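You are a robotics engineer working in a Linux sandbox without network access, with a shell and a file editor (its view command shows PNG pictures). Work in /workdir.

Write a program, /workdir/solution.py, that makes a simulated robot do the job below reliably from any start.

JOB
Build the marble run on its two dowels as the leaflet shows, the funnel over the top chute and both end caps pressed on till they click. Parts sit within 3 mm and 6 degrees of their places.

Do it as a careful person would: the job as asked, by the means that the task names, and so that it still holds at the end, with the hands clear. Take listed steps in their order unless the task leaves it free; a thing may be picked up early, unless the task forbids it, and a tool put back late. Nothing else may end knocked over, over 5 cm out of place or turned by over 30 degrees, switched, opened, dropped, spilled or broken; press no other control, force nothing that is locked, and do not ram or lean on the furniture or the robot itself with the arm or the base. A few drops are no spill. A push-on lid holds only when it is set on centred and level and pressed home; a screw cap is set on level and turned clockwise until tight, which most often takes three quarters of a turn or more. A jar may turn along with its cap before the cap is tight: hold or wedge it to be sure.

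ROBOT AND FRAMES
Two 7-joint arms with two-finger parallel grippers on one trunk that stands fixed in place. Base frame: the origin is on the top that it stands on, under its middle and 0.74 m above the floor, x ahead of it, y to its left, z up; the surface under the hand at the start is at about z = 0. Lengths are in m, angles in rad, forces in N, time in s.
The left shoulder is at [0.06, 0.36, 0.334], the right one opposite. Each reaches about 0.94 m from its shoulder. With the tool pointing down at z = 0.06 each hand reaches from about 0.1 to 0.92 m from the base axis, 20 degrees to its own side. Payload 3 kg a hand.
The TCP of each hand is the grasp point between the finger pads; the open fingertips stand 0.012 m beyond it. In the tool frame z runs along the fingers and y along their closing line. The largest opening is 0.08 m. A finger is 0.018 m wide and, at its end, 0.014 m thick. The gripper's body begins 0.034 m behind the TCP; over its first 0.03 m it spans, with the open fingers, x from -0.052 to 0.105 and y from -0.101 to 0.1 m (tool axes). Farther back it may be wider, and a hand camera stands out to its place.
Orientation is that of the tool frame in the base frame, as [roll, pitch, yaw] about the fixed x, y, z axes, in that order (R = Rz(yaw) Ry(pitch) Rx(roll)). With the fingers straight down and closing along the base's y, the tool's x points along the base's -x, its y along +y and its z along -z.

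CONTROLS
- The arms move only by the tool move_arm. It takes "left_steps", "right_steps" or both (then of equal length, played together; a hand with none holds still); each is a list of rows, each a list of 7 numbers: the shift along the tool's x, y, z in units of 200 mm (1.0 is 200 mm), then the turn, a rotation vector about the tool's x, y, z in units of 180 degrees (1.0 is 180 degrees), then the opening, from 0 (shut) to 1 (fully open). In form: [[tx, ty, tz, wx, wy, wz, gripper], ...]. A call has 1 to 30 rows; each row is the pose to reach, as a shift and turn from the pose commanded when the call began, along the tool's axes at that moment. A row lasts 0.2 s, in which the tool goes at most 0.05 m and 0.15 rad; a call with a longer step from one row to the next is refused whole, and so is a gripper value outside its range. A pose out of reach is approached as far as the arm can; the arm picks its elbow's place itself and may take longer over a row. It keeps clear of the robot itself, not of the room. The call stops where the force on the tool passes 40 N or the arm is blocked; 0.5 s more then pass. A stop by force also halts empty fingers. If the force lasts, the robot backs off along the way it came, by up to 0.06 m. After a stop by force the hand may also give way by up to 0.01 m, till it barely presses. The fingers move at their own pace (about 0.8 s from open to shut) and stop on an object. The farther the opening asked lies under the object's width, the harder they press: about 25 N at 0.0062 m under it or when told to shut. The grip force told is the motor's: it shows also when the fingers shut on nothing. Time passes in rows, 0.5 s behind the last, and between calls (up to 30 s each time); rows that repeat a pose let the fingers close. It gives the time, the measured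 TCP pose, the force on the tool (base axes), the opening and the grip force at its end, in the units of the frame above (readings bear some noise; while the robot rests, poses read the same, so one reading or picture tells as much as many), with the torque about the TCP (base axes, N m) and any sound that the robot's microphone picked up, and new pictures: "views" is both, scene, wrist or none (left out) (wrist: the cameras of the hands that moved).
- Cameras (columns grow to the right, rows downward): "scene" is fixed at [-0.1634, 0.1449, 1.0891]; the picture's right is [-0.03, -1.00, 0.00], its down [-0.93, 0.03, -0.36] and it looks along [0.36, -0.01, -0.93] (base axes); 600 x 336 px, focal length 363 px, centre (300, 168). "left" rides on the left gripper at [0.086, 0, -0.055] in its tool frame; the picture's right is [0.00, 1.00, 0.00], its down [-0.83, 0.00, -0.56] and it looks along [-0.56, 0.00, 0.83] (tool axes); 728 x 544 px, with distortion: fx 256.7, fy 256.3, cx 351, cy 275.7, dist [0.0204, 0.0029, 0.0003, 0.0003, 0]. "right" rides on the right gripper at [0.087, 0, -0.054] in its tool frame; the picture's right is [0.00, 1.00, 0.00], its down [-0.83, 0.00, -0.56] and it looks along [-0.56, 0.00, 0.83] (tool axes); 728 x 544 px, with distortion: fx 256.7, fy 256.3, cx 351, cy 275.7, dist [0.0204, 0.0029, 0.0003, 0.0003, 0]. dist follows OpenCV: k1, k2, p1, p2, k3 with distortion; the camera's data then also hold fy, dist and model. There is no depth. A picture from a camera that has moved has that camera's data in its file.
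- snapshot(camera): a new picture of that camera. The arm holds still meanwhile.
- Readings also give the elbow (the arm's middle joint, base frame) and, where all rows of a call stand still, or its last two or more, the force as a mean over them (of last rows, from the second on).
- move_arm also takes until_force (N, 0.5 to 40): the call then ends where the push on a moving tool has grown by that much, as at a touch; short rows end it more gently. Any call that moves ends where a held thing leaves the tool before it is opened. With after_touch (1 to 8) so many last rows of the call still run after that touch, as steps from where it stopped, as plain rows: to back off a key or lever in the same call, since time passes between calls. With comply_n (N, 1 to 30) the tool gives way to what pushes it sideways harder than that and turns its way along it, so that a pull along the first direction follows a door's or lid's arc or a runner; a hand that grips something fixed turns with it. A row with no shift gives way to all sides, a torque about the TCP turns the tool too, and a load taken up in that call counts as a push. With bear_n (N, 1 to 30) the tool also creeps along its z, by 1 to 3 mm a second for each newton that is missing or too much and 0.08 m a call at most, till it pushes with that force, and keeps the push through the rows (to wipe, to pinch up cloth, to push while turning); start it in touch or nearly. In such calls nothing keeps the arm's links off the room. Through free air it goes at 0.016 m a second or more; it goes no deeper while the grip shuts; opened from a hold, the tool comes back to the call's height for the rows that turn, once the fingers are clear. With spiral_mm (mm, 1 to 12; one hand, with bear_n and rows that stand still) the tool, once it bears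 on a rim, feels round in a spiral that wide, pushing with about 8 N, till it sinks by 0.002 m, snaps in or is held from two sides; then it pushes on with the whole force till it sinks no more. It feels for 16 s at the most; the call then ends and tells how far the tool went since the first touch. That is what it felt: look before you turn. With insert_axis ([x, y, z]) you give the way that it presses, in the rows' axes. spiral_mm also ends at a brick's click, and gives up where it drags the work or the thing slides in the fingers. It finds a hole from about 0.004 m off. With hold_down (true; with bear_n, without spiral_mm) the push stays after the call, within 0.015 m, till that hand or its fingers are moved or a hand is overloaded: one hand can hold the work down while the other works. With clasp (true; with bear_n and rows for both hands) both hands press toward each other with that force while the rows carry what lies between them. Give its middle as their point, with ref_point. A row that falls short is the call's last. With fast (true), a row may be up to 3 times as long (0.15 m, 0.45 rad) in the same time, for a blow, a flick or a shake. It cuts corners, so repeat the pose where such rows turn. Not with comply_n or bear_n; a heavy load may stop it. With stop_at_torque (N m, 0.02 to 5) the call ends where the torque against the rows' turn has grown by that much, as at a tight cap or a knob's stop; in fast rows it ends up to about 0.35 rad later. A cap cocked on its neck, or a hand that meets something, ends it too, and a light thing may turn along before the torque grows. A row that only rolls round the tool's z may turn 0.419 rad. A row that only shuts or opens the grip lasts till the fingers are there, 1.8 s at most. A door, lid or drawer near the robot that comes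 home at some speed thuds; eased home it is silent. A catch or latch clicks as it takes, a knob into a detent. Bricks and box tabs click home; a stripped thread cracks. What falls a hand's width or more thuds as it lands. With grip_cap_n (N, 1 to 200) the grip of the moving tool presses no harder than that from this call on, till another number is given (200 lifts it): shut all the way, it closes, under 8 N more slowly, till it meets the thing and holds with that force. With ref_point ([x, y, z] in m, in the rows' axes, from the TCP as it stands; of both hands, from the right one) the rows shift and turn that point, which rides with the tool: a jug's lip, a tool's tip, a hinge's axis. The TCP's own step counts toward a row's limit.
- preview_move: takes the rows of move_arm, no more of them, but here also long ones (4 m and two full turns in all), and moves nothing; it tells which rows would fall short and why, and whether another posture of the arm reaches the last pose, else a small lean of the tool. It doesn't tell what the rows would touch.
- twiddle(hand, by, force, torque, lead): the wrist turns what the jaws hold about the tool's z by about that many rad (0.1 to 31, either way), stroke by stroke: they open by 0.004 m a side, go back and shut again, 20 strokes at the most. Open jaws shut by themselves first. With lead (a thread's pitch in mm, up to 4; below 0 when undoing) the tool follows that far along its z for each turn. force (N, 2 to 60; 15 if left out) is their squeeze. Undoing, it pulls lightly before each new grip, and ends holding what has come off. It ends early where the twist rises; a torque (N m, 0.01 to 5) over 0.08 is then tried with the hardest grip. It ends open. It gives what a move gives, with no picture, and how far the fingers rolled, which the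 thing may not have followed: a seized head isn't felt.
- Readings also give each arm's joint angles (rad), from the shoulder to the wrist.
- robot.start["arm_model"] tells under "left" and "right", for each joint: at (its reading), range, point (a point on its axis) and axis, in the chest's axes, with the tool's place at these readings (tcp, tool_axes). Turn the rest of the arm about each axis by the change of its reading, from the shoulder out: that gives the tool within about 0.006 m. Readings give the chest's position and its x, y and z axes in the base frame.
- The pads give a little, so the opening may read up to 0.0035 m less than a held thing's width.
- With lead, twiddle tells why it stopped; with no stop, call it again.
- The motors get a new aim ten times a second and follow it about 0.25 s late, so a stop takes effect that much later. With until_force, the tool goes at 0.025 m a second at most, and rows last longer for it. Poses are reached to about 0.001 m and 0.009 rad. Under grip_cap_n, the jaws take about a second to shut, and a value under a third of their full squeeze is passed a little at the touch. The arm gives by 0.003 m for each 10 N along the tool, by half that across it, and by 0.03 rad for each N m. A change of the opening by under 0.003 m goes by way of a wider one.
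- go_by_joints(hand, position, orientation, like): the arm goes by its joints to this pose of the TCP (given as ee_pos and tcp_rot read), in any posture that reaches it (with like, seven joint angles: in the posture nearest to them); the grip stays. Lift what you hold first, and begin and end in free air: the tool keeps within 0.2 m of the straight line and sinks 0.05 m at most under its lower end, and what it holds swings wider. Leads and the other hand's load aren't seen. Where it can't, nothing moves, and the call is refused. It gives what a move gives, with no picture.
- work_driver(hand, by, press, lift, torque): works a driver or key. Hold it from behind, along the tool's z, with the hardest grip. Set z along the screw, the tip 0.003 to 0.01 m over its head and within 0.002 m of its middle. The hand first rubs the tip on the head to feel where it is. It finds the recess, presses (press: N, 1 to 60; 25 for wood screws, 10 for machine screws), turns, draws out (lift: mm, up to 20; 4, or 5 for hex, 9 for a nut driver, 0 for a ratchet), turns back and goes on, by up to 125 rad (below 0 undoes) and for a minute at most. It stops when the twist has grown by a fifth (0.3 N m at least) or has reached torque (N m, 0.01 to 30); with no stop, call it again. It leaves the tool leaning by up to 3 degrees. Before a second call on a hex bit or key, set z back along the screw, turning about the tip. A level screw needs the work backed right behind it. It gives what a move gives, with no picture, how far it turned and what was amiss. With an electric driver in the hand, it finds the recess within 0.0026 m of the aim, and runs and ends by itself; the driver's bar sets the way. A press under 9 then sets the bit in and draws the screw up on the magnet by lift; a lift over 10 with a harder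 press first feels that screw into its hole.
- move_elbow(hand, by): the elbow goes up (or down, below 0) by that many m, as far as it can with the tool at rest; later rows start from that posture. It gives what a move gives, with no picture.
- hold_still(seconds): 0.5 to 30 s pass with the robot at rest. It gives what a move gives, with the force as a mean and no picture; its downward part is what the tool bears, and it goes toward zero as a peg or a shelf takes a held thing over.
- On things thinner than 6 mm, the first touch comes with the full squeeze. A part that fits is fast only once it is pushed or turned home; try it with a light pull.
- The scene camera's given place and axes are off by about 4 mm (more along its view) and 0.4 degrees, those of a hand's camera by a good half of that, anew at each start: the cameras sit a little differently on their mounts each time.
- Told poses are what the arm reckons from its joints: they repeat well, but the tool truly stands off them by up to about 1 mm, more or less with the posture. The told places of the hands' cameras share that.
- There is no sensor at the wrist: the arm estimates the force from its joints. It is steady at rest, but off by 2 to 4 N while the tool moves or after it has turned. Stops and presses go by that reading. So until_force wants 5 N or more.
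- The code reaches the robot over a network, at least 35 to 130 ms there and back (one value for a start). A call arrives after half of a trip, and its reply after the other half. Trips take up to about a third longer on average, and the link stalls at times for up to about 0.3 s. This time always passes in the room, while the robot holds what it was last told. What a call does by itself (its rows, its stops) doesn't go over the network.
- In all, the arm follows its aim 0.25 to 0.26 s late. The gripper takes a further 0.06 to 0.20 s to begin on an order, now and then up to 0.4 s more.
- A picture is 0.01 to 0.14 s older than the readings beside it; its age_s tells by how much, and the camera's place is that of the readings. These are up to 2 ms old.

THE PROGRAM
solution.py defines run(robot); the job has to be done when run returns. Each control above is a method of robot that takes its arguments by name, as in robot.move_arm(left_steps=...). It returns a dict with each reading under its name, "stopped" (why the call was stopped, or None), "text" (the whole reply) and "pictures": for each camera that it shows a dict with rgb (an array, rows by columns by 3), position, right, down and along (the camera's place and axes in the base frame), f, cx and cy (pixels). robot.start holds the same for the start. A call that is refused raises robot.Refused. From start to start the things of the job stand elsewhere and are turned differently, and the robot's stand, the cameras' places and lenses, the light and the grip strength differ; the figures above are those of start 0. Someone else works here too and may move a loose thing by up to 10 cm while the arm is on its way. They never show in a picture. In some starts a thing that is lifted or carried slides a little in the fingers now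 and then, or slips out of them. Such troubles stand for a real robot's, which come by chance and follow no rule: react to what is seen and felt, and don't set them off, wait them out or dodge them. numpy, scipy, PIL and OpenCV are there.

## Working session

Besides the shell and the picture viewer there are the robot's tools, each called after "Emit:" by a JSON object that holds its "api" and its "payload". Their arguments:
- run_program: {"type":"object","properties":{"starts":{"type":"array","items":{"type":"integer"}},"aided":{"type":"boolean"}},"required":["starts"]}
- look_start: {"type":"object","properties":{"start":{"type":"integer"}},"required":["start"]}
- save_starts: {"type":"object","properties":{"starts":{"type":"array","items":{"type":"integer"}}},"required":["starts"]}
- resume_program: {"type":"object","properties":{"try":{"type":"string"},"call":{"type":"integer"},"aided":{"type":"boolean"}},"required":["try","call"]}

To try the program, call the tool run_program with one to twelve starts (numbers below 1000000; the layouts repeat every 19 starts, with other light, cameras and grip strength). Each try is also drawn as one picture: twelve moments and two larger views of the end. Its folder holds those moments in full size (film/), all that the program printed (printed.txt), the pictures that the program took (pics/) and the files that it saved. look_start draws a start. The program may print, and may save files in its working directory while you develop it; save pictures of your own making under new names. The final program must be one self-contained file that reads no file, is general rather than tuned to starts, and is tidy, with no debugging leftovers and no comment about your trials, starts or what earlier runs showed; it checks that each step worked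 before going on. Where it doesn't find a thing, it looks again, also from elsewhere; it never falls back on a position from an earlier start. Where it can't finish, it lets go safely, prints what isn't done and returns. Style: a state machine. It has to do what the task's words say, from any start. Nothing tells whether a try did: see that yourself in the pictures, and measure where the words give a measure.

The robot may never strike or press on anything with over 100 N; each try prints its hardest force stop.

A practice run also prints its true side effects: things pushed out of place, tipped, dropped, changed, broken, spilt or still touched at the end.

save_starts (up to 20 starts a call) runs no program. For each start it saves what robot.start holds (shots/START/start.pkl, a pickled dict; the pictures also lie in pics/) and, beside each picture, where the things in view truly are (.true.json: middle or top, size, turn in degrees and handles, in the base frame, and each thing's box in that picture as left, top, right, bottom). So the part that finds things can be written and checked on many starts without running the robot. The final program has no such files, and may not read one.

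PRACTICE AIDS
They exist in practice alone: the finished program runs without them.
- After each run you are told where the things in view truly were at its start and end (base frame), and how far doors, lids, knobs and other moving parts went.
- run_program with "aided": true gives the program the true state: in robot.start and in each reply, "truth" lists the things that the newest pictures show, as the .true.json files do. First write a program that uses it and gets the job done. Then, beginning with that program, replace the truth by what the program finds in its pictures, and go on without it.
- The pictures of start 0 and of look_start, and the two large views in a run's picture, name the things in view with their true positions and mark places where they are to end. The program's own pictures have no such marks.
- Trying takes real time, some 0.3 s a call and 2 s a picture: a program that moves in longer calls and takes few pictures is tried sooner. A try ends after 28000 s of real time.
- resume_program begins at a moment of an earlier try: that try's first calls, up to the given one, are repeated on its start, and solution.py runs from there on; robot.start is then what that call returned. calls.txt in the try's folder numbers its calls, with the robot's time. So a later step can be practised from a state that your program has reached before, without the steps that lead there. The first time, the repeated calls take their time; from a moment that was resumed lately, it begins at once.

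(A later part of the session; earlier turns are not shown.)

```bash
cd /workdir/dev; cat src/10_base.py src/20_arm.py
```

```text
import copy
import itertools
from collections import Counter
from dataclasses import dataclass
from functools import cache, cached_property

import cv2
import numpy as np
from scipy import ndimage
from scipy.optimize import least_squares
from scipy.spatial import cKDTree
from scipy.spatial.distance import cdist
from scipy.spatial.transform import Rotation

MM = 0.001
DEG = np.pi / 180
X, Y, Z = np.eye(3)


# ------------------------------------------------------------------ geometry

def turn(rotvec):
    return Rotation.from_rotvec(rotvec).as_matrix()


def rotvec(rotation):
    return Rotation.from_matrix(rotation).as_rotvec()


def norm(v):
    return np.sqrt(np.sum(np.square(v), axis=-1))


def unit(v):
    return v / (norm(v)[..., None] + 1e-12)


def wrap(angle):
    return (angle + np.pi) % (2 * np.pi) - np.pi


def pose(position=(0, 0, 0), rotation=np.eye(3)):
    """A 4 x 4 rigid transform."""
    T = np.eye(4)
    T[:3, :3], T[:3, 3] = rotation, position
    return T


def inverse(T):
    return np.linalg.inv(T)


def apply(T, points):
    return np.asarray(points) @ T[:3, :3].T + T[:3, 3]


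def shifted(T, shift):
    return pose(T[:3, 3] + shift, T[:3, :3])


def at_height(T, z):
    return shifted(T, (z - T[2, 3]) * Z)


def tool_down(yaw, pitch=0.0):
    """Fingers down, camera on the side `yaw`; a pitch below 0 raises the camera."""
    return turn(yaw * Z) @ turn(np.pi * X) @ turn(-pitch * Y)


def heading(v):
    return np.arctan2(v[..., 1], v[..., 0])
# ------------------------------------------------------------------ the arms

FULL_OPENING = 0.08
TRAVEL_Z = 0.34          # TCP height at which hand and load clear everything on the table
AISLE = (0.36, 0.46)     # range of x in which a hand at that height may turn freely
LINK_RADIUS = 0.056


def box_skin(low, high, step=6):
    """Points on the faces of a box given in mm."""
    ticks = [np.linspace(a, b, int(np.ceil((b - a) / step)) + 1) for a, b in zip(low, high)]
    points = np.stack(np.meshgrid(*ticks), -1).reshape(-1, 3)
    return points[((points == low) | (points == high)).any(1)] * MM


def hand_skin():
    """Points on the palm, the wrist and the camera, in the tool frame."""
    palm = box_skin((-20, -103, -104), (20, 103, -34), 7)
    palm[:, 0] *= 1 + np.clip(-9.5 * (palm[:, 2] + 34 * MM), 0, 0.6 - 3.5 * np.abs(palm[:, 1]))
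    wrist = np.array([(45 * np.cos(a), 45 * np.sin(a), z) for a in np.arange(36) * 10 * DEG
                      for z in (-104, -115, -130, -150, -175, -200, -230, -260, -290)]) * MM
    camera = box_skin((-13, -13, -13), (13, 13, 13)) @ turn(34 * DEG * Y) + np.array([92.5, 0, -65]) * MM
    stalk = box_skin((0, -5, -5), (65, 5, 5)) @ turn(21 * DEG * Y) + np.array([25, 0, -95]) * MM
    return np.vstack([palm, wrist, camera, stalk, box_skin((-54, -16, -81), (-30, 16, -44)),
                      box_skin((-33, -89, -136), (33, 89, -102), 12)])


HAND = hand_skin()
FINGER = box_skin((-9.5, 0, -34), (9.5, 14, 12), 4)
FINGER[:, 1] *= np.interp(FINGER[:, 2] / MM, (-34, -5), (1.9, 1))


def fingers(opening):
    return np.vstack([(FINGER + opening / 2 * Y) * [1, side, 1] for side in (1, -1)])


class Trouble(Exception):
    """A step did not go as expected."""


class Lost(Trouble):
    """The held part has left the fingers."""


class Chain:
    """Kinematics and shape of one arm; the methods work on stacks of postures."""

    def __init__(self, start, side):
        model = start["arm_model"][side]
        chest = pose(start["chest position"], np.transpose(start["chest axes"]))
        self.at = np.array(model["at"])
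        self.low, self.high = np.transpose(model["range"])
        self.points = apply(chest, model["point"])
        self.axes = unit(np.array(model["axis"]) @ chest[:3, :3].T)
        self.tool = chest @ pose(model["tcp"], turn(rotvec(np.transpose(model["tool_axes"]))))
        self.shoulder = self.points[0]
        self.sense = np.sign(self.axes[0, 2])       # the two arms mirror each other

    def forward(self, q):
        """Tool poses, and each joint's point and axis."""
        R, t = np.tile(np.eye(3), (len(q), 1, 1)), np.zeros((len(q), 3))
        points, axes = [], []
        for i, (point, axis) in enumerate(zip(self.points, self.axes)):
            points.append(R @ point + t)
            axes.append(R @ axis)
            R = R @ turn((q[:, i] - self.at[i])[:, None] * axis)
            t = points[-1] - R @ point
        T = np.tile(np.eye(4), (len(q), 1, 1))
        T[:, :3, :3], T[:, :3, 3] = R, t
        return T @ self.tool, np.stack(points, 1), np.stack(axes, 1)

    def polar(self, T):
        """Bearing and distance from the shoulder, and the wrist's turn within its range."""
        out = T[..., :3, 3] - self.shoulder
        middle = -self.sense * (self.low[6] + self.high[6]) / 2
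        twist = heading(T[..., :3, 1]) - np.pi / 2 - heading(out)
        return heading(out), norm(out[..., :2]), wrap(twist - middle) + middle

    def solve(self, T, q=None):
        """Postures for tool poses, with the elbow upright if no first guess is given.

        Also tells which of the poses are in reach."""
        pull = 0.5 if q is None else 0.0
        if q is None:
            bearing, distance, twist = self.polar(T)
            q = np.tile([0, 0, 0, 2.3, 0, 0.7, 0], (len(T), 1))
            q[:, 0], q[:, 1], q[:, 6] = self.sense * bearing, 2 * (distance - 0.45), -self.sense * twist
        low, high = self.low + 0.03, self.high - 0.03
        low[3] = 0.7
        q = np.clip(q, low, high)
        for round_ in range(22):
            now, points, axes = self.forward(q)
            error = np.hstack([T[:, :3, 3] - now[:, :3, 3],
                               0.3 * rotvec(T[:, :3, :3] @ now[:, :3, :3].transpose(0, 2, 1))])
            J = np.concatenate([np.cross(axes, now[:, None, :3, 3] - points), 0.3 * axes], 2)
            free = np.ones_like(q)
            for _ in range(2):
                wish = -pull * (round_ < 14) * q * free * [0, 0, 1, 0, 0, 0, 0]
                Jf = J * free[..., None]
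                rest = error - np.einsum("nij,ni->nj", Jf, wish)
                gain = np.linalg.solve(Jf.transpose(0, 2, 1) @ Jf + 1e-4 * np.eye(6), rest[..., None])
                step = wish + (Jf @ gain)[..., 0]
                free = free * ~((q >= high) & (step > 0) | (q <= low) & (step < 0))
            q = np.clip(q + step / np.maximum(1, np.abs(step).max(1, keepdims=True) / 0.4), low, high)
        return q, norm(error) < 0.3 * MM

    def links(self, q):
        """Middles of the balls that wrap the links, from the shoulder to the wrist."""
        _, joints, axes = self.forward(q)
        shoulder, upper, elbow, wrist = (joints[:, i] for i in (1, 2, 3, 5))
        inward, back = self.sense * axes[:, 5], -self.sense * axes[:, 4]
        return np.stack([shoulder + s * axes[:, 1] for s in (-0.075, -0.035, 0, 0.035, 0.075)]
                        + [shoulder + s * (upper - shoulder) for s in (0.25, 0.5, 0.75)]
                        + [elbow + s * axes[:, 3] for s in (-0.06, 0, 0.06)]
                        + [wrist + b * back + s * inward for b, s in
                           ((0.33, 0), (0.27, 0), (0.21, 0.01), (0.14, 0.04), (0.07, 0.06), (0, 0.075), (0, 0.04), (0, 0))]
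                        + [(wrist + joints[:, 6]) / 2], 1)


class Arm:
    """Moves one arm to poses in the base frame and takes its camera's pictures."""

    def __init__(self, robot, side):
        self.robot, self.side = robot, side
        self.chain = Chain(robot.start, side)
        self.reply = robot.start
        self.aim = self.pose
        self.opening = FULL_OPENING
        self.mount = np.eye(4)      # the camera's true pose in its told frame
        self.parked = False
        self.refused = []           # tool poses that it has failed to reach

    @property
    def pose(self):
        rotation = Rotation.from_euler("xyz", self.reply[self.side + "_tcp_rot"])
        return pose(self.reply[self.side + "_ee_pos"], rotation.as_matrix())

    @property
    def joints(self):
        return np.array(self.reply[self.side + "_joint angles"])

    @property
    def width(self):
        return self.reply[self.side + "_gripper_width"]

    def rows(self, path):
        return {self.side + "_steps": [np.r_[T[:3, 3] / 0.2, rotvec(T[:3, :3]) / np.pi, self.opening / FULL_OPENING].tolist()
                                       for T in inverse(self.aim) @ np.array(path)]}

    def can_follow(self, path):
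        return "out of reach" not in self.robot.preview_move(**self.rows(path))["text"]

    def follow(self, path, views="none", **options):
        """Play poses as rows. Tells whether a touch that was asked for ended them early."""
        path = list(path)
        while path:
            batch, path = path[:30], path[30:]
            self.reply = self.robot.move_arm(**self.rows(batch), views="none" if path else views, **options)
            stopped, short = self.reply["stopped"], "out of reach" in self.reply["text"]
            if stopped and "as much as was asked" in stopped:
                line = unit(batch[-1][:3, 3] - self.aim[:3, 3])
                self.aim = shifted(self.aim, line * (line @ (self.pose - self.aim)[:3, 3]))
                return True
            self.aim = self.pose if stopped or short or "bear_n" in options else batch[-1]
            if stopped or short:
                raise Trouble(stopped or f"the {self.side} hand fell short of its pose")
        return False

    def line(self, goal, step=0.04, start=None):
        """Poses along the straight way to a goal."""
        start = self.aim if start is None else start
        shift, swing = goal[:3, 3] - start[:3, 3], rotvec(goal[:3, :3] @ start[:3, :3].T)
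        count = int(max(norm(shift) / step, norm(swing) / 0.13)) + 1
        return [pose(start[:3, 3] + s * shift, turn(s * swing) @ start[:3, :3])
                for s in np.arange(1, count + 1) / count]

    def sweep(self, stops):
        """Poses along straight legs on which the wrist stays within its range."""
        states = []
        for T in [self.aim, *stops]:
            bearing, _, twist = self.chain.polar(T)
            states.append(np.r_[T[:3, 3], twist, rotvec(tool_down(bearing + twist + np.pi).T @ T[:3, :3])])
        path = [self.aim]
        for a, b in zip(states, states[1:]):
            for *place, twist, x, y, z in np.linspace(a, b, int(max(norm((b - a)[:3]) / 0.04,
                                                                    norm((b - a)[3:]) / 0.13)) + 2)[1:]:
                step = self.upright(place, twist) @ pose(rotation=turn([x, y, z]))
                path += self.line(step, 0.045, path[-1]) if np.abs(step - path[-1]).max() > 1e-6 else []
        return path[1:]

    def upright(self, place, twist):
        return pose(place, tool_down(heading(place - self.chain.shoulder) + twist + np.pi))

    def in_aisle(self, T):
        return self.upright(np.array([np.clip(T[0, 3], *AISLE), T[1, 3], TRAVEL_Z]), self.chain.polar(T)[2])

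    def way_to_park(self):
        """Stops that lead from in front of the shoulder round its outer side."""
        return [at_height(self.upright(self.chain.shoulder + turn(-self.chain.sense * bearing * DEG * Z) @ X * out, 0),
                          TRAVEL_Z) for bearing, out in ((0, 0.37), (35, 0.37), (70, 0.37), (105, 0.38), (140, 0.47))]

    def way_to(self, goal):
        """Poses that lead up, along the aisle and down to a goal."""
        out = self.way_to_park()[::-1] if self.parked else [at_height(self.aim, TRAVEL_Z), self.in_aisle(self.aim)]
        self.parked = False
        over = at_height(goal, max(TRAVEL_Z, goal[2, 3]))
        return self.sweep([*out, self.in_aisle(goal), over]) + [over] + self.line(goal, 0.025, over)

    def move(self, goal, step=0.04, rest=0, **options):
        return self.follow(self.line(goal, step) + [goal] * rest, **options)

    def grip(self, opening):
        self.opening = min(opening, FULL_OPENING)
        self.follow([self.aim] * 3)

    def look(self, path=()):
        """Follow a path, let the arm settle and take a picture."""
        path = list(path) or [self.aim]
        self.follow(path + path[-1:] * 4, views="wrist")
        picture = self.reply["pictures"].get(self.side) \
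            or self.robot.snapshot(camera=self.side)["pictures"][self.side]
        return View(picture, self)

    def straighten(self):
        """With the empty tool in free air, swing the elbow back upright if it has strayed."""
        joints = self.chain.solve(self.aim[None])[0][0]
        if np.abs(self.joints - joints).max() < 0.25:
            return
        angles = Rotation.from_matrix(self.aim[:3, :3]).as_euler("xyz")
        try:
            self.reply = self.robot.go_by_joints(hand=self.side, position=self.aim[:3, 3].tolist(),
                                                 orientation=angles.tolist(), like=joints.tolist())
        except self.robot.Refused:
            return
        if self.reply["stopped"]:
            self.aim = self.pose
            raise Trouble(self.reply["stopped"])

    def park(self):
        """Swing out behind the shoulder, clear of the other arm's work."""
        if not self.parked:
            self.follow(self.sweep([at_height(self.aim, TRAVEL_Z), self.in_aisle(self.aim), *self.way_to_park()]))
            self.parked = True
            self.straighten()
```

```bash
cd /workdir/dev; cat src/30_shapes.py src/40_views.py
```

```text
# ------------------------------------------------------------------ the kit's shapes

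def segment(a, b, step):
    """Points along a straight edge, each followed by its direction."""
    a, b = np.asarray(a, float), np.asarray(b, float)
    count = int(norm(b - a) / step) + 1
    return np.hstack([a + (np.arange(count)[:, None] + 0.5) / count * (b - a), np.tile(unit(b - a), (count, 1))])


def circle(x, z, radius, step):
    angle = np.linspace(0, 2 * np.pi, max(12, int(2 * np.pi * radius / step)), endpoint=False)
    out = np.c_[np.cos(angle), np.sin(angle), 0 * angle]
    return np.hstack([[x, 0, z] + radius * out, np.cross(Z, out)])


class Solid:
    """An outline in the xz plane (mm), drawn out over a span of y or else spun round the upright at x."""
    CELL = 0.15 * MM

    def __init__(self, outline, span=None, x=0):
        self.corners, self.x = np.array(outline) * MM, x * MM
        self.span = span and np.array(span) * MM
        self.origin = self.corners.min(0) - 3 * self.CELL
        cells = np.round((self.corners - self.origin) / self.CELL).astype(np.int32)
        filled = cv2.fillPoly(np.zeros(cells.max(0)[::-1] + 3, np.uint8), [cells], 1)
        self.mask = cv2.erode(filled, None).T > 0

    def contains(self, points):
        x, y, z = np.moveaxis(points, -1, 0)
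        flat = (np.hypot(x - self.x, y) if self.span is None else x, z)
        inside = self.mask[tuple(np.clip((f - o) / self.CELL + 0.5, 0, n - 1).astype(int)
                                 for f, o, n in zip(flat, self.origin, self.mask.shape))]
        return inside if self.span is None else inside & (y > self.span[0] + 1e-4) & (y < self.span[1] - 1e-4)

    def sides(self):
        return zip(self.corners, np.roll(self.corners, -1, 0))

    def creases(self, step):
        if self.span is None:
            return [circle(self.x, z, r, step) for r, z in self.corners if r > 0]
        near, far = self.span
        return [segment(*ends, step) for (u, v), (s, t) in self.sides()
                for ends in (([u, near, v], [s, near, t]), ([u, far, v], [s, far, t]), ([u, near, v], [u, far, v]))]

    def hatching(self, step):
        """Lines that cover the faces swept by the outline."""
        outline = np.vstack([segment([u, 0, v], [s, 0, t], step) for (u, v), (s, t) in self.sides()])[:, [0, 2]]
        return [circle(self.x, z, u, step) if self.span is None else segment(*([u, y, z] for y in self.span), step)
                for u, z in outline]

    def silhouette(self, eye, step):
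        """Where the round faces turn away from an eye."""
        lines, out = [], eye - self.x * X
        for (r, z), (s, t) in self.sides() if self.span is None else ():
            cosine = (r + (s - r) / (t - z) * (eye[2] - z)) / norm(out[:2]) if z != t and r > 0 else 1
            if abs(cosine) < 0.95:
                for angle in heading(out) + np.arccos(cosine) * np.array([1, -1]):
                    side = np.array([np.cos(angle), np.sin(angle), 0])
                    lines.append(segment([self.x, 0, z] + r * side, [self.x, 0, t] + s * side, step))
        return lines


class Shape:
    """A rigid part of the kit, made of solids and of marks: the rims of its holes."""

    def __init__(self, name, colour, solids, marks=(), step=2 * MM):
        self.name, self.colour, self.solids, self.step = name, colour, solids, step
        self.creases = np.vstack([edge for solid in solids for edge in solid.creases(step)] + list(marks))
        self.low, self.high = self.creases[:, :3].min(0), self.creases[:, :3].max(0)
        self.middle = (self.low + self.high) / 2
        self.round = len(solids) == 1
        self.skin = np.vstack([line[:, :3] for solid in solids for line in solid.creases(MM) + solid.hatching(2 * MM)])
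        spray = np.random.default_rng(0).uniform(self.low, self.high, (6000, 3))
        self.body = spray[self.contains(spray)][:300]

    def contains(self, points):
        return np.any([solid.contains(points) for solid in self.solids], 0)

    def hides(self, points, eye):
        """Which points the shape hides from an eye, both given in its own frame."""
        way = unit(eye - points)
        near, far = np.sort([(corner - points) / (way + 1e-9) for corner in (self.low, self.high)], 0)
        near = np.maximum(near.max(1), 0)
        hidden = near < far.min(1)
        rays = points[hidden, None] + (near[hidden, None] + np.arange(1, 60) * MM)[..., None] * way[hidden, None]
        hidden[hidden] = self.contains(rays.astype(np.float32)).any(1)
        return hidden

    def edges(self, eye):
        edges = np.vstack([self.creases] + [line for s in self.solids for line in s.silhouette(eye, 2 * MM)])
        return edges[~self.hides(edges[:, :3], eye)]


def rectangle(u0, u1, z0, z1):
    return [(u0, z0), (u1, z0), (u1, z1), (u0, z1)]


def tube(length):
    return Solid(rectangle(4.3, 10, 0, length))


def dowel(x, tip):
    return Solid([(0, 18), (4, 18), (4, tip - 3), (2, tip), (0, tip)], x=x)


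def slot_rim(z):
    corners = np.array([(214.5, -4.5, z), (225.5, -4.5, z), (225.5, 4.5, z), (214.5, 4.5, z)]) * MM
    return [segment(a, b, MM) for a, b in zip(corners, np.roll(corners, 1, 0))]


# Each part's origin lies at the foot of the hole that goes over a dowel; x points to its other end.
SPAN = 220 * MM
BASE = Shape("base", "wood", [Solid(rectangle(-30, 250, 0, 18), (-55, 55)), dowel(0, 246), dowel(220, 192)],
             [circle(192 * MM, 18 * MM, 15.75 * MM, 2 * MM)], 5 * MM)
WALL = [(13, 0), (180, -23.6), (207, -23.6), (207, -3.6), (180, -3.6), (13, 20)]
CHUTE = Shape("chute", "wood", [Solid(rectangle(-13, 13, 0, 14), (-14, 14)),
                                Solid(rectangle(207, 233, -24, -10), (-14, 14)),
                                Solid(WALL, (-14, -10.4)), Solid(WALL, (10.4, 14)),
                                Solid([(13, 0), (180, -23.6), (180, -20.2), (13, 3.5)], (-10.4, 10.4))],
              [circle(0, 14 * MM, 4.5 * MM, MM), *slot_rim(-10)], 4 * MM)
FUNNEL = Shape("funnel", "teal", [tube(30), Solid(rectangle(9, 34, 13, 19), (-2, 2)),
                                  Solid([(10.5, 11), (12, 11), (12, 18), (26, 38), (24.5, 38), (10.5, 18)], x=46)])
CUP = Shape("cup", "blue", [Solid([(0, 0), (14.6, 0), (15, 18), (13.3, 18), (13.3, 1.6), (0, 1.6)])])
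CAP = Shape("end cap", "red", [Solid(rectangle(0, 14, 0, 13))], [circle(0, 0, 4 * MM, MM)])
SHORT = Shape("short spacer", "yellow", [tube(24)])
MEDIUM = Shape("medium spacer", "white", [tube(48)])
LONG = Shape("long spacer", "green", [tube(72)])


@dataclass(eq=False)
class Part:
    shape: Shape
    pose: np.ndarray
    score: float = 0.0          # how well the pictures bear it out, 0 to 1

    @property
    def middle(self):
        return apply(self.pose, self.shape.middle)

    @property
    def skin(self):
        return apply(self.pose, self.shape.skin)

    def nudged(self, twist, score=0.0):
        """The part, shifted along its own axes and turned about its middle."""
        R = turn(twist[3:])
        return Part(self.shape, self.pose @ pose(twist[:3] + self.shape.middle - R @ self.shape.middle, R), score)


# ------------------------------------------------------------------ pictures

# Hue (degrees) and saturation ranges once the picture is balanced on the table's grey.
COLOURS = {"red": (-15, 11, 0.3, 1), "wood": (16, 46, 0.19, 0.56), "yellow": (37, 56, 0.52, 1),
           "green": (108, 149, 0.24, 1), "teal": (153, 188, 0.26, 1), "blue": (205, 234, 0.25, 1),
           "white": (10, 90, 0.03, 0.22)}


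def sample(image, pixels):
    """Image values at a 2-D array of pixel positions; 0 outside the image."""
    return cv2.remap(image, pixels.astype(np.float32), None, cv2.INTER_LINEAR).astype(np.float32)


class View:
    """One picture of a hand camera, with the place it was taken from."""
    FINGER = np.array([(x * w, y, z) for x in (-1, 1) for w, y, z in
                       ((10, -1, 13), (10, 16, 13), (12, -1, -40), (12, 30, -40))]) * MM

    def __init__(self, picture, arm):
        self.arm, self.tool = arm, arm.pose
        axes = np.transpose([picture["right"], picture["down"], picture["along"]])
        self.told = pose(picture["position"], turn(rotvec(axes)))
        self.focal = np.array([picture["f"], picture.get("fy", picture["f"])])
        self.centre = np.array([picture["cx"], picture["cy"]])
        self.lens = np.array(picture.get("dist", np.zeros(5)))
        self.rgb = np.ascontiguousarray(picture["rgb"], np.uint8)
        self.clear = np.zeros(self.rgb.shape[:2], np.uint8)     # where the hand isn't in the way
        self.width = arm.width
        self.mask_hand()

    def mask_hand(self):
        palm = self.project(apply(self.tool, np.array([22, 0, -32]) * MM))
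        self.clear[4:int(palm[1]), 4:-4] = 1
        for side in (1, -1):
            corners = self.project(apply(self.tool, (self.FINGER + self.width / 2 * Y) * [1, side, 1]))
            cv2.fillConvexPoly(self.clear, cv2.convexHull(corners.astype(np.int32)), 0)

    @property
    def camera(self):
        return self.told @ self.arm.mount

    @cached_property
    def colours(self):
        """For each pixel, one bit for each of the kit's colours."""
        some = self.rgb[::6, ::6][self.clear[::6, ::6] > 0] + 1.0
        grey = np.median(self.rgb[-30:, ::6], (0, 1)) + 1
        for tolerance in (0.2, 0.12, 0.08):
            alike = np.ptp(np.log(some / grey), axis=1) < tolerance
            grey = np.median(some[alike], 0) if alike.mean() > 0.03 else grey
        balanced = cv2.GaussianBlur(self.rgb / grey.astype(np.float32), None, 0.7)
        hue, saturation, value = cv2.split(cv2.cvtColor(balanced, cv2.COLOR_RGB2HSV))
        hue[hue > 300] -= 360
        return sum(((hue > h0) & (hue < h1) & (saturation > s0) & (saturation <= s1) & (value > 0.15))
                   .astype(np.uint8) << bit for bit, (h0, h1, s0, s1) in enumerate(COLOURS.values()))

    def coloured(self, *names):
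        return np.float32(self.colours & sum(1 << list(COLOURS).index(name) for name in names) > 0)

    @cached_property
    def grain(self):
        """The doubled direction of edges as vectors, finely and coarsely blurred."""
        root = cv2.GaussianBlur(np.sqrt(self.rgb + np.float32(4)), None, 0.7)
        dx, dy = cv2.Scharr(root, -1, 1, 0) / 32, cv2.Scharr(root, -1, 0, 1) / 32
        xx, xy, yy = (np.einsum("ijk,ijk->ij", a, b) for a, b in ((dx, dx), (dx, dy), (dy, dy)))
        vectors = cv2.merge([xx - yy, 2 * xy]) / (xx + yy + 0.5 ** 2)[..., None]
        return (128 + 127 * np.dstack([cv2.GaussianBlur(vectors, None, s) for s in (1, 3)])).astype(np.uint8)

    def bend(self, x, y):
        k1, k2, p1, p2, k3 = self.lens.tolist()
        r2 = np.minimum(x * x + y * y, 9)
        gain = 1 + r2 * (k1 + r2 * (k2 + r2 * k3)) + 2 * (p1 * y + p2 * x)
        return np.stack([x * gain + p2 * r2, y * gain + p1 * r2], -1)

    def project(self, points):
        x, y, z = np.moveaxis(apply(inverse(self.camera).astype(points.dtype), points), -1, 0)
        z = np.maximum(z, 1e-3)
        pixels = self.bend(x / z, y / z) * self.focal.astype(points.dtype) + self.centre.astype(points.dtype)
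        return np.clip(pixels, -3000, 3000)

    def rays(self, pixels):
        """Directions in the camera's frame."""
        flat = bent = (pixels - self.centre) / self.focal
        for _ in range(8):
            flat = flat + bent - self.bend(*flat.T)
        return unit(np.c_[flat, np.ones(len(flat))])

    def sees(self, points, others=()):
        """Which points are in the picture and hidden neither by the hand nor by some parts."""
        seen = sample(self.clear, self.project(points)[None])[0] > 0 if len(points) else np.zeros(0, bool)
        for other in others:
            back = inverse(other.pose)
            seen[seen] = ~other.shape.hides(apply(back, points[seen]), apply(back, self.camera[:3, 3]))
        return seen

    def edges(self, part, others=()):
        """The edges of a part that should show in this picture, in the part's frame."""
        edges = part.shape.edges(apply(inverse(part.pose), self.camera[:3, 3]))
        return edges[self.sees(apply(part.pose, edges[:, :3]), others)]

    def trace(self, T, edges):
        """Pixels of edges at a pose, and the directions across them."""
        pixels = self.project(apply(T, edges[:, :3]))
        along = unit(self.project(apply(T, edges[:, :3] + 1e-4 * edges[:, 3:])) - pixels)
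        return pixels, along[:, ::-1] * [1, -1]

    def find_edges(self, pixels, across, reach):
        """How far off the nearest clear edge lies from each pixel, and how clear it is (0 to 1)."""
        offsets = np.arange(-2 * reach - 2, 2 * reach + 2.1, 0.5)
        lines = pixels[:, None] + offsets[:, None] * across[:, None]
        along = across[:, None, ::-1] * [1, -1]
        strips = [np.sqrt(sample(self.rgb, lines + s * along) + 4) for s in (-1, 0, 1)]
        slope = norm(ndimage.gaussian_filter1d(sum(strips) * (2 / 3), 1.2, axis=1, order=1))
        askew = norm(ndimage.gaussian_filter1d((strips[2] - strips[0]) / 2, 1.2, axis=1))
        clarity = (slope ** 2 / (slope ** 2 + 9 * askew ** 2 + 0.3 ** 2))[:, 1:-1]
        peak = (slope[:, 1:-1] > slope[:, :-2]) & (slope[:, 1:-1] >= slope[:, 2:])
        merit = peak * clarity * slope[:, 1:-1] ** 0.3 * np.exp(-0.5 * (offsets[1:-1] / reach) ** 2)
        rows, best = np.arange(len(pixels)), merit.argmax(1)
        a, b, c = (slope[rows, best + k] for k in range(3))
        fine = np.clip(0.25 * (c - a) / np.maximum(2 * b - a - c, 1e-6), -0.25, 0.25)
        return offsets[best + 1] + fine, (peak * clarity)[rows, best]


def nudged(T, twist):
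    """A pose shifted and turned along its own axes."""
    return T @ pose(twist[:3], turn(twist[3:]))


def leeway(shift, swing):
    """How far a pose may be off along (mm) and about (degrees) its own axes."""
    return np.r_[np.broadcast_to(shift, 3) * MM, np.broadcast_to(swing, 3) * DEG] + 1e-6


def edge_equations(view, T, edges, reach, pivot=0):
    """For each edge: its motion in the picture per twist of the part, its offset and its clarity."""
    pixels, across = view.trace(T, edges)
    points = edges[:, :3]
    rate = np.transpose([np.sum((view.project(apply(T, points + 1e-4 * axis)) - pixels) * across, 1) / 1e-4
                         for axis in (X, Y, Z)])
    return np.c_[rate, np.cross(points - pivot, rate), np.transpose(view.find_edges(pixels, across, reach))]


def robust_step(rates, offsets, clarity, reach, spread, gone):
    """The step that best meets edge equations, given the prior spread and the way gone so far."""
    step = np.zeros(len(spread))
    for scale in np.geomspace(reach, max(0.3 * reach, 0.6), 5):
        weighted = rates.T * clarity / (1 + ((offsets - rates @ step) / scale) ** 2) ** 2
        step = np.linalg.solve(weighted @ rates + np.diag(spread ** -2), weighted @ offsets - gone / spread ** 2)
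    return step


def fit(part, views, spread, others=(), reaches=(4, 2.5, 1.5, 1.5)):
    """The part, moved so that its edges lie on those in the pictures."""
    gone, score = np.zeros(6), 0.0
    for count, reach in enumerate(reaches):
        T = part.nudged(gone).pose
        if count % 2 == 0:
            seen = [(view, view.edges(Part(part.shape, T), others)) for view in views]
        rows = [edge_equations(view, T, edges, reach, part.shape.middle) for view, edges in seen if len(edges) > 8]
        if not rows:
            return Part(part.shape, part.pose)
        rows = np.vstack(rows)
        rates, offsets, clarity = rows[:, :6], rows[:, 6], rows[:, 7]
        step = robust_step(rates, offsets, clarity, reach, spread, gone)
        gone += step
        score = np.mean(clarity * np.exp(-0.5 * (offsets - rates @ step) ** 2))
    return part.nudged(gone, score)


def best_views(part, views, count=4):
    """The views that show most of a part, from nearest."""
    body = apply(part.pose, part.shape.body[:40])
    merit = [view.sees(body).mean() ** 2 / norm(view.camera[:3, 3] - part.middle) for view in views]
    return [views[i] for i in np.argsort(merit)[::-1][:count] if merit[i] > 0]


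def search(part, views, spread, others=(), tries=150):
    """The part, moved to where colours and edge directions suit it best, by ever finer random trials."""
    random, clues = np.random.default_rng(1), []
    for view in views:
        edges = random.permutation(view.edges(part, others))[:160]
        if len(edges) > 8:
            angle = 2 * heading(view.trace(part.pose, edges)[1])
            clues.append((view, np.vstack([part.shape.body[:50], edges[:, :3]]).astype(np.float32),
                          np.tile(np.c_[np.cos(angle), np.sin(angle)], 2), view.coloured(part.shape.colour)))
    elite = np.zeros((1, 6))
    for scale in (1, 0.5, 0.25, 0.12, 0.06):
        twists = np.vstack([elite, random.choice(elite, tries) + random.normal(0, scale * spread, (tries, 6))])
        R = (part.pose[:3, :3] @ turn(twists[:, 3:])).astype(np.float32)
        t = (apply(part.pose, part.shape.middle + twists[:, :3]) - R @ part.shape.middle).astype(np.float32)
        merit = -0.002 * np.sum((twists / spread) ** 2, 1)
        for view, points, directions, coloured in clues:
            pixels = view.project(points @ R.transpose(0, 2, 1) + t[:, None])
            clear = sample(view.clear, pixels)
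            agreement = np.einsum("hnk,nk->hn", sample(view.grain, pixels[:, 50:]) / 128 - 1, directions)
            merit += np.mean(agreement * clear[:, 50:], 1) / len(clues)
            if part.shape.colour != "wood":
                merit += np.mean((sample(coloured, pixels[:, :50]) - 0.7) * clear[:, :50], 1) / len(clues)
        elite = twists[np.argsort(-merit)[:8]]
    return part.nudged(elite[0])
```

```bash
cd /workdir/dev; cat src/50_calibrate.py src/60_find.py src/70_room.py
```

```text
# ------------------------------------------------------------------ camera mounts

FINGERTIP_OUTLINE = np.array([(9, 1, 9.3), (9, 9.2, 9.3), (9, 9.2, -5.2), (-9, 9, -5.2), (-9, 1, -5.2)]) * MM


def match_features(views):
    """Rows of two view numbers and the two rays along which they see the same spot."""
    finder, matcher, found = cv2.SIFT_create(1500, contrastThreshold=0.015), cv2.BFMatcher(), []
    for view in views:
        spots, looks = finder.detectAndCompute(cv2.cvtColor(view.rgb, cv2.COLOR_RGB2GRAY),
                                               cv2.erode(view.clear, None, iterations=8))
        found.append((view.rays(cv2.KeyPoint_convert(spots) - 0.25), looks))
    return np.array([(i, j, *found[i][0][best.queryIdx], *found[j][0][best.trainIdx])
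                     for i, j in itertools.combinations(range(len(views)), 2)
                     for best, second in matcher.knnMatch(found[i][1], found[j][1], k=2)
                     if best.distance < 0.75 * second.distance])


def ray_misses(views, matches):
    """By how many pixels the matched rays miss each other."""
    first, second = np.array([view.camera for view in views])[matches[:, :2].astype(int).T]
    base_line = second[:, :3, 3] - first[:, :3, 3]
    a = np.einsum("nij,nj->ni", first[:, :3, :3], matches[:, 2:5])
    b = np.einsum("nij,nj->ni", second[:, :3, :3], matches[:, 5:8])
    across_a, across_b = np.cross(base_line, a), np.cross(base_line, b)
    return views[0].focal[0] * np.sum(across_a * b, 1) / np.hypot(norm(across_a), norm(across_b))


def calibrate(arm, views):
    """Set the camera's mount so that rays to one spot meet and the black fingertips show where they are."""
    matches = match_features(views)
    matches = matches[np.abs(ray_misses(views, matches)) < 12]
    still = copy.copy(views[0])
    still.rgb = np.mean([view.rgb for view in views], 0).astype(np.uint8)
    corners = [(FINGERTIP_OUTLINE + still.width / 2 * Y) * [1, side, 1] for side in (1, -1)]
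    edges = np.vstack([segment(a, b, 0.6 * MM)[2:-2] for line in corners for a, b in zip(line, line[1:])])

    def misses(twist):
        arm.mount = nudged(np.eye(4), twist)
        moved = np.sum((still.project(apply(still.tool, edges[:, :3])) - pixels) * across, 1)
        return np.r_[0.5 * ray_misses(views, matches), clarity * (moved - offsets), 0.2 * twist / leeway(3, 0.3)]

    twist = np.zeros(6)
    for reach in (9, 5, 2.5, 1.5):
        pixels, across = still.trace(still.tool, edges)
        offsets, clarity = still.find_edges(pixels, across, reach)
        twist = least_squares(misses, twist, loss="cauchy", f_scale=reach / 3, x_scale=1e-3).x
        arm.mount = nudged(np.eye(4), twist)


# ------------------------------------------------------------------ finding the parts

class Sheet:
    """A grid on a stack of parallel planes, onto which pictures are laid."""
    CELL = 2 * MM

    def __init__(self, frame, size):
        self.frame, blocks = frame, (np.array(size) / self.CELL / 8).astype(int)
        self.size = tuple(8 * blocks)
        self.knots = np.dstack(np.meshgrid(*[(8 * np.arange(n) + 3.5) * self.CELL for n in blocks], [0]))

    def lay(self, views, images, depth):
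        """Each view's image on one plane, with weights that tell where it shows it well."""
        knots = apply(self.frame, self.knots + depth * Z).astype(np.float32)
        for view, image in zip(views, images):
            facing = unit(view.camera[:3, 3] - knots) @ self.frame[:3, 2]
            pixels = cv2.resize(view.project(knots), self.size)
            weight = cv2.resize(np.clip(4 * (facing - 0.45), 0, 1).astype(np.float32), self.size)
            yield sample(image, pixels), weight * cv2.remap(view.clear, pixels, None, cv2.INTER_NEAREST)

    def vote(self, layers):
        """The weighted mean of laid images, marked down where few views show the place."""
        total, count = 0, 0.3
        for image, weight in layers:
            total, count = total + image * weight, count + weight
        return total / np.maximum(count, 2)

    def points(self, rows, columns, depths):
        return apply(self.frame, np.c_[columns * self.CELL, rows * self.CELL, depths + 0 * rows])

    def peaks(self, score, depths, least, count, apart=11):
        rows, columns = np.nonzero((score >= cv2.dilate(score, np.ones((apart, apart)))) & (score > least))
        best = np.argsort(-score[rows, columns])[:count]
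        return self.points(rows, columns, np.broadcast_to(depths, score.shape)[rows, columns])[best]


TABLE = Sheet(pose([0, -0.5, 0]), (0.75, 1.35))


def ring_kernel(inner, outer):
    ticks = np.arange(-int(outer / Sheet.CELL), int(outer / Sheet.CELL) + 1) * Sheet.CELL
    radius = np.hypot(*np.meshgrid(ticks, ticks))
    return ((radius >= inner) & (radius <= outer)).astype(np.uint8)


def ring_mean(image, inner, outer):
    kernel = ring_kernel(inner, outer)
    return cv2.filter2D(image, -1, kernel / kernel.sum())


def best_depths(depths, rate):
    """For each cell of a sheet, the best rating over its planes and the depth that has it."""
    best = where = np.float32(-1)
    for depth in depths:
        rating = rate(depth)
        best, where = np.maximum(best, rating), np.where(rating > best, np.float32(depth), where)
    return best, where


def pairs_apart(points, distance):
    return [(a, b) for a, b in itertools.permutations(points, 2) if abs(norm(b - a) - distance) < 6 * MM]


def guess_base(views):
    """Dowels are the only upright lines that look like wood or spacers from all sides."""
    wood = [view.coloured("wood", "yellow", "green") for view in views]
    score = np.mean([TABLE.vote(TABLE.lay(views, wood, z * MM)) for z in range(50, 190, 22)], 0)
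    feet = TABLE.peaks(ring_mean(score, 0, 3 * MM) - 0.7 * ring_mean(score, 10 * MM, 20 * MM), 0.0, 0.15, 6)
    return [Part(BASE, pose(a, turn(heading(b - a) * Z))) for a, b in pairs_apart(feet, SPAN)]


def guess_chutes(views):
    """A chute shows as two dark holes in light wood, a known distance apart."""
    images = [cv2.merge([grey, grey * cv2.dilate(view.coloured("wood"), None)])
              for view in views for grey in [view.rgb.mean(2, dtype=np.float32)]]

    def holes(image):
        rim = cv2.erode(image[..., 1], ring_kernel(7 * MM, 9 * MM))
        return np.clip(1 - (image[..., 0] + 1) / (rim + 1), 0, 0.5)

    score, heights = best_depths(np.arange(10, 80, 4) * MM, lambda z: cv2.blur(
        TABLE.vote((holes(image), weight) for image, weight in TABLE.lay(views, images, z)), (3, 3)))
    guesses, fall = [], np.arctan2(24 * MM, SPAN)
    for a, b in pairs_apart(TABLE.peaks(score, heights, 0.06, 12), SPAN / np.cos(fall)):
        tilt = -np.arcsin(unit(b - a)[2]) - fall
        guesses.append(Part(CHUTE, pose(a, turn(heading(b - a) * Z) @ turn(tilt * Y)) @ pose(-14 * MM * Z)))
    return guesses


def spots_of_colour(shape, views):
    """Places where all views show a part's colour, and less of it round about."""
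    height, inner, outer = (24, 20, 34) if shape is FUNNEL else (12, 9, 20)
    score = TABLE.vote(TABLE.lay(views, [view.coloured(shape.colour) for view in views], height * MM))
    score = ring_mean(score, 0, inner * MM) - ring_mean(score, outer * MM, (outer + 12) * MM)
    return TABLE.peaks(score, 0.0, 0.2, 12, 15)


def resting(shape, spot, rotation):
    """A part with its middle over a spot and its lowest point on the table."""
    lowest = (shape.creases[:, :3] @ rotation[2]).min()
    return Part(shape, at_height(pose(spot - rotation @ shape.middle, rotation), -lowest))


def loose_leeway(part, shift=3):
    """How far a part that rests on something may be off the pose known for it."""
    if not part.shape.round:
        return leeway(shift, (0, 0, 1) if part.shape is BASE else (3, 2, 2) if part.shape is CHUTE else 6)
    if abs(part.pose[2, 2]) > 0.7:
        return leeway((shift, shift, 2), (0.5, 0.5, 0))
    return leeway((2, shift, shift), (6, 3, 0))


def find_upright(shape, views):
    if shape in (BASE, CHUTE):
        return guess_base(views) if shape is BASE else guess_chutes(views)
    if shape is not FUNNEL:
        return [resting(shape, spot, np.eye(3)) for spot in spots_of_colour(shape, views)]
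    guesses = [resting(shape, spot - 15 * MM * R[:, 0], R) for spot in spots_of_colour(shape, views)[:2]
               for R in turn(np.arange(8)[:, None] * 45 * DEG * Z) @ turn(10 * DEG * Y)]
    return [search(guess, best_views(guess, views), leeway(5, (5, 7, 18))) for guess in guesses]


def find_lying(shape, views):
    if not shape.round:
        return []
    guesses = [resting(shape, spot, R) for spot in spots_of_colour(shape, views)[:6]
               for R in turn(np.arange(8 if shape in (CUP, CAP) else 4)[:, None] * 45 * DEG * Z) @ turn(90 * DEG * Y)]
    spread = leeway((2, 4, 0.25 * shape.high[2] / MM), (20, 0, 0))
    return [search(guess, best_views(guess, views), spread) for guess in guesses]


def colour_share(part, views, others):
    """How much of a part has its colour in a typical view."""
    body = apply(part.pose, part.shape.body[:80])
    shares = [sample(view.coloured(part.shape.colour), view.project(body)[None])[0][view.sees(body, others)]
              for view in views]
    return np.median([share.mean() for share in shares if len(share) > 10] or [0])


def rated(part, views, spread, others=()):
    """The fitted part, with a score that counts its colour too."""
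    part = fit(part, views, spread, others)
    if part.shape.colour != "wood":
        part.score *= min(1, colour_share(part, views, others) / (0.4 if part.shape is MEDIUM else 0.75))
    return part


def overlap(a, b):
    gaps = cKDTree(apply(a.pose, a.shape.body)).query(apply(b.pose, b.shape.body))[0]
    return np.mean(gaps < 5 * MM) > 0.15


def find(shape, count, views, known=()):
    """Up to `count` parts of one shape that aren't among those known."""
    candidates = []
    for propose in (find_upright, find_lying):
        candidates += [rated(guess, best_views(guess, views, 6), loose_leeway(guess)) for guess in propose(shape, views)]
        found = []
        for part in sorted(candidates, key=lambda part: -part.score):
            if part.score > SEEN and not any(overlap(part, other) for other in [*known, *found]):
                found.append(part)
        if len(found) >= count and found[count - 1].score > SURE:
            break
    return found[:count]


SEEN, SURE = 0.2, 0.55


# ------------------------------------------------------------------ what is in the way

SLOPE = Sheet(pose([0.4, -0.5, 0], turn(-60 * DEG * Y)), (0.31, 1.35))      # leaflets lean like this
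LEAFLET_HEIGHT = 0.267
MAST_PLATE = Part(Shape("mast plate", None, [Solid(rectangle(-90, 73, 88, 108), (-26, 26))]), np.eye(4))


def agreement(sheet, views, greys, depth):
    """How well the pictures' patterns match on one plane: near 1 where a surface lies in it."""
    total = squares = count = 0
    for image, weight in sheet.lay(views, greys, depth):
        image -= cv2.blur(image, (5, 5))
        image *= weight / np.sqrt(cv2.blur(image * image, (7, 7)) + 0.15 ** 2)
        total, squares, count = total + image, squares + image * image, count + weight
    return cv2.blur((total * total - squares) / np.maximum(count * (count - 1), 9), (5, 5))


def matching_depths(sheet, views, depths):
    greys = [cv2.GaussianBlur(np.sqrt(view.rgb.mean(2, dtype=np.float32)), None, 0.7) for view in views]
    return best_depths(depths, lambda depth: agreement(sheet, views, greys, depth))


def map_clutter(views):
    """Points on the low things on the table."""
    score, heights = matching_depths(TABLE, views, np.arange(0, 90, 3) * MM)
    rows, columns = np.nonzero(score > 0.35)
    points, outdone = TABLE.points(rows, columns, heights[rows, columns]), 0
    for view in views:      # a match is a ghost if its pixels match better elsewhere
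        u, v = np.clip(view.project(points), 0, np.array(view.clear.shape[::-1]) - 1).astype(int).T
        best = np.zeros(view.clear.shape, np.float32)
        np.maximum.at(best, (v, u), score[rows, columns])
        outdone += view.clear[v, u] * ((0.8 * cv2.dilate(best, None)[v, u] > score[rows, columns]) - 0.5)
    points = points[(outdone < 0) & (points[:, 2] > 7 * MM)]
    return points[cKDTree(points).query_ball_point(points, 7 * MM, return_length=True) > 6]


def map_leaflets(views):
    """Points on each leaflet: a large patch of pattern on a leaning plane."""
    score, depths = matching_depths(SLOPE, views, np.arange(0, -170, -3) * MM)
    matched, leaflets = score > 0.35, []
    matched[:, :8] = False
    while matched.sum() > 800:
        values, counts = np.unique(depths[matched], return_counts=True)
        flush = matched & (np.abs(depths - values[counts.argmax()]) < 13 * MM)
        patches, count = ndimage.label(ndimage.binary_dilation(flush, iterations=3))
        for rows, columns in (np.nonzero(flush & (patches == patch + 1)) for patch in range(count)):
            if len(rows) > 500 and columns.std() > 12:
                plane = np.polyfit(rows, depths[rows, columns], 1)
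                rows, columns = np.mgrid[rows.min() + 3:rows.max() - 2, :200].reshape(2, -1)
                points = SLOPE.points(rows, columns, np.polyval(plane, rows))
                leaflets.append(points[points[:, 2] < LEAFLET_HEIGHT])
        matched &= ~flush
    return leaflets


def apart_from(points, parts):
    """The points that belong to none of some parts."""
    return points[cKDTree(np.vstack([part.skin for part in parts])).query(points)[0] > 9 * MM]


def ball(radius, count=500):
    """Points spread evenly over a sphere."""
    z, angle = np.linspace(-1, 1, count), 2.4 * np.arange(count)
    return radius * np.c_[np.sqrt(1 - z * z) * np.cos(angle), np.sqrt(1 - z * z) * np.sin(angle), z]


@cache
def robot_points(arm, other):
    """Points on what one hand must keep clear of: the mast, both arms' feet and the parked arm."""
    parked = other.chain.links(other.chain.solve(other.way_to_park()[-1][None])[0])[0]
    points = [MAST_PLATE.skin, box_skin((-250, -20, 900), (15, 20, 900), 2),
              circle(0, 0.06, 0.052, MM)[:, :3],
              *(middle + ball(LINK_RADIUS) for middle in parked)]
    for shoulder in (arm.chain.shoulder, other.chain.shoulder):
        points += [shoulder * [1, 1, 0] + circle(0, z, radius, MM)[:, :3] for z, radius in ((0.15, 0.082), (0.4, 0.065))]
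    return np.vstack(points)


class Relief:
    """Everything in the way as a height map, so that a pose that is clear can be reached from above."""
    CELL, CORNER, SHAPE = 2 * MM, np.array([-0.1, -0.6]), (450, 800)
    MARGINS = np.array([0, 2, 4, 6, 10, 14, 20, 28]) * MM

    def __init__(self, points, base):
        self.middle = base.middle
        heights = np.zeros(self.SHAPE, np.float32)
        np.maximum.at(heights, self.cells(points), points[:, 2])
        back, left = self.cells(base.middle + [0.315, 0.8, 0])      # the window sill and the side wall
        heights[back:] = heights[:, left:] = 2
        self.grown = np.dstack([cv2.dilate(heights, ring_kernel(0, m + MM)) for m in self.MARGINS])

    def open_spots(self, footprint, count=3):
        """Places between the robot and the base that leave most room round a footprint."""
        spots = self.middle * [1, 1, 0] + np.mgrid[-0.24:-0.115:0.01, -0.25:0.25:0.01, :1].reshape(3, -1).T
        low, high = (cv2.distanceTransform(np.uint8(self.grown[..., 0] < z), cv2.DIST_L2, 5)
                     [self.cells(spots[:, None] + footprint)].min(1) * self.CELL for z in (3 * MM, 35 * MM))
        merit, best = np.minimum(low, 0.04) + 0.2 * np.minimum(high, 0.13) - 0.02 * norm(spots - self.middle), []
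        merit[(low < 8 * MM) | (spots[:, 0] < 0.12)] = -np.inf
        while len(best) < count and merit.max() > -np.inf:
            best.append(spots[merit.argmax()])
            merit[norm(spots - best[-1]) < 0.05] = -np.inf
        return best

    def cells(self, points):
        cells = np.clip(np.rint((points[..., :2] - self.CORNER) / self.CELL), 0, np.array(self.SHAPE) - 1)
        return tuple(np.moveaxis(cells.astype(int), -1, 0))

    def clearance(self, points, sideways=False):
        """The widest margin that points keep from everything, or only to their sides; below 0 if they touch."""
        clear = (points[:, 2:] > self.grown[self.cells(points)] + (-1.5 * MM if sideways else self.MARGINS)).all(0)
        return self.MARGINS[clear].max(initial=-2 * MM)
```

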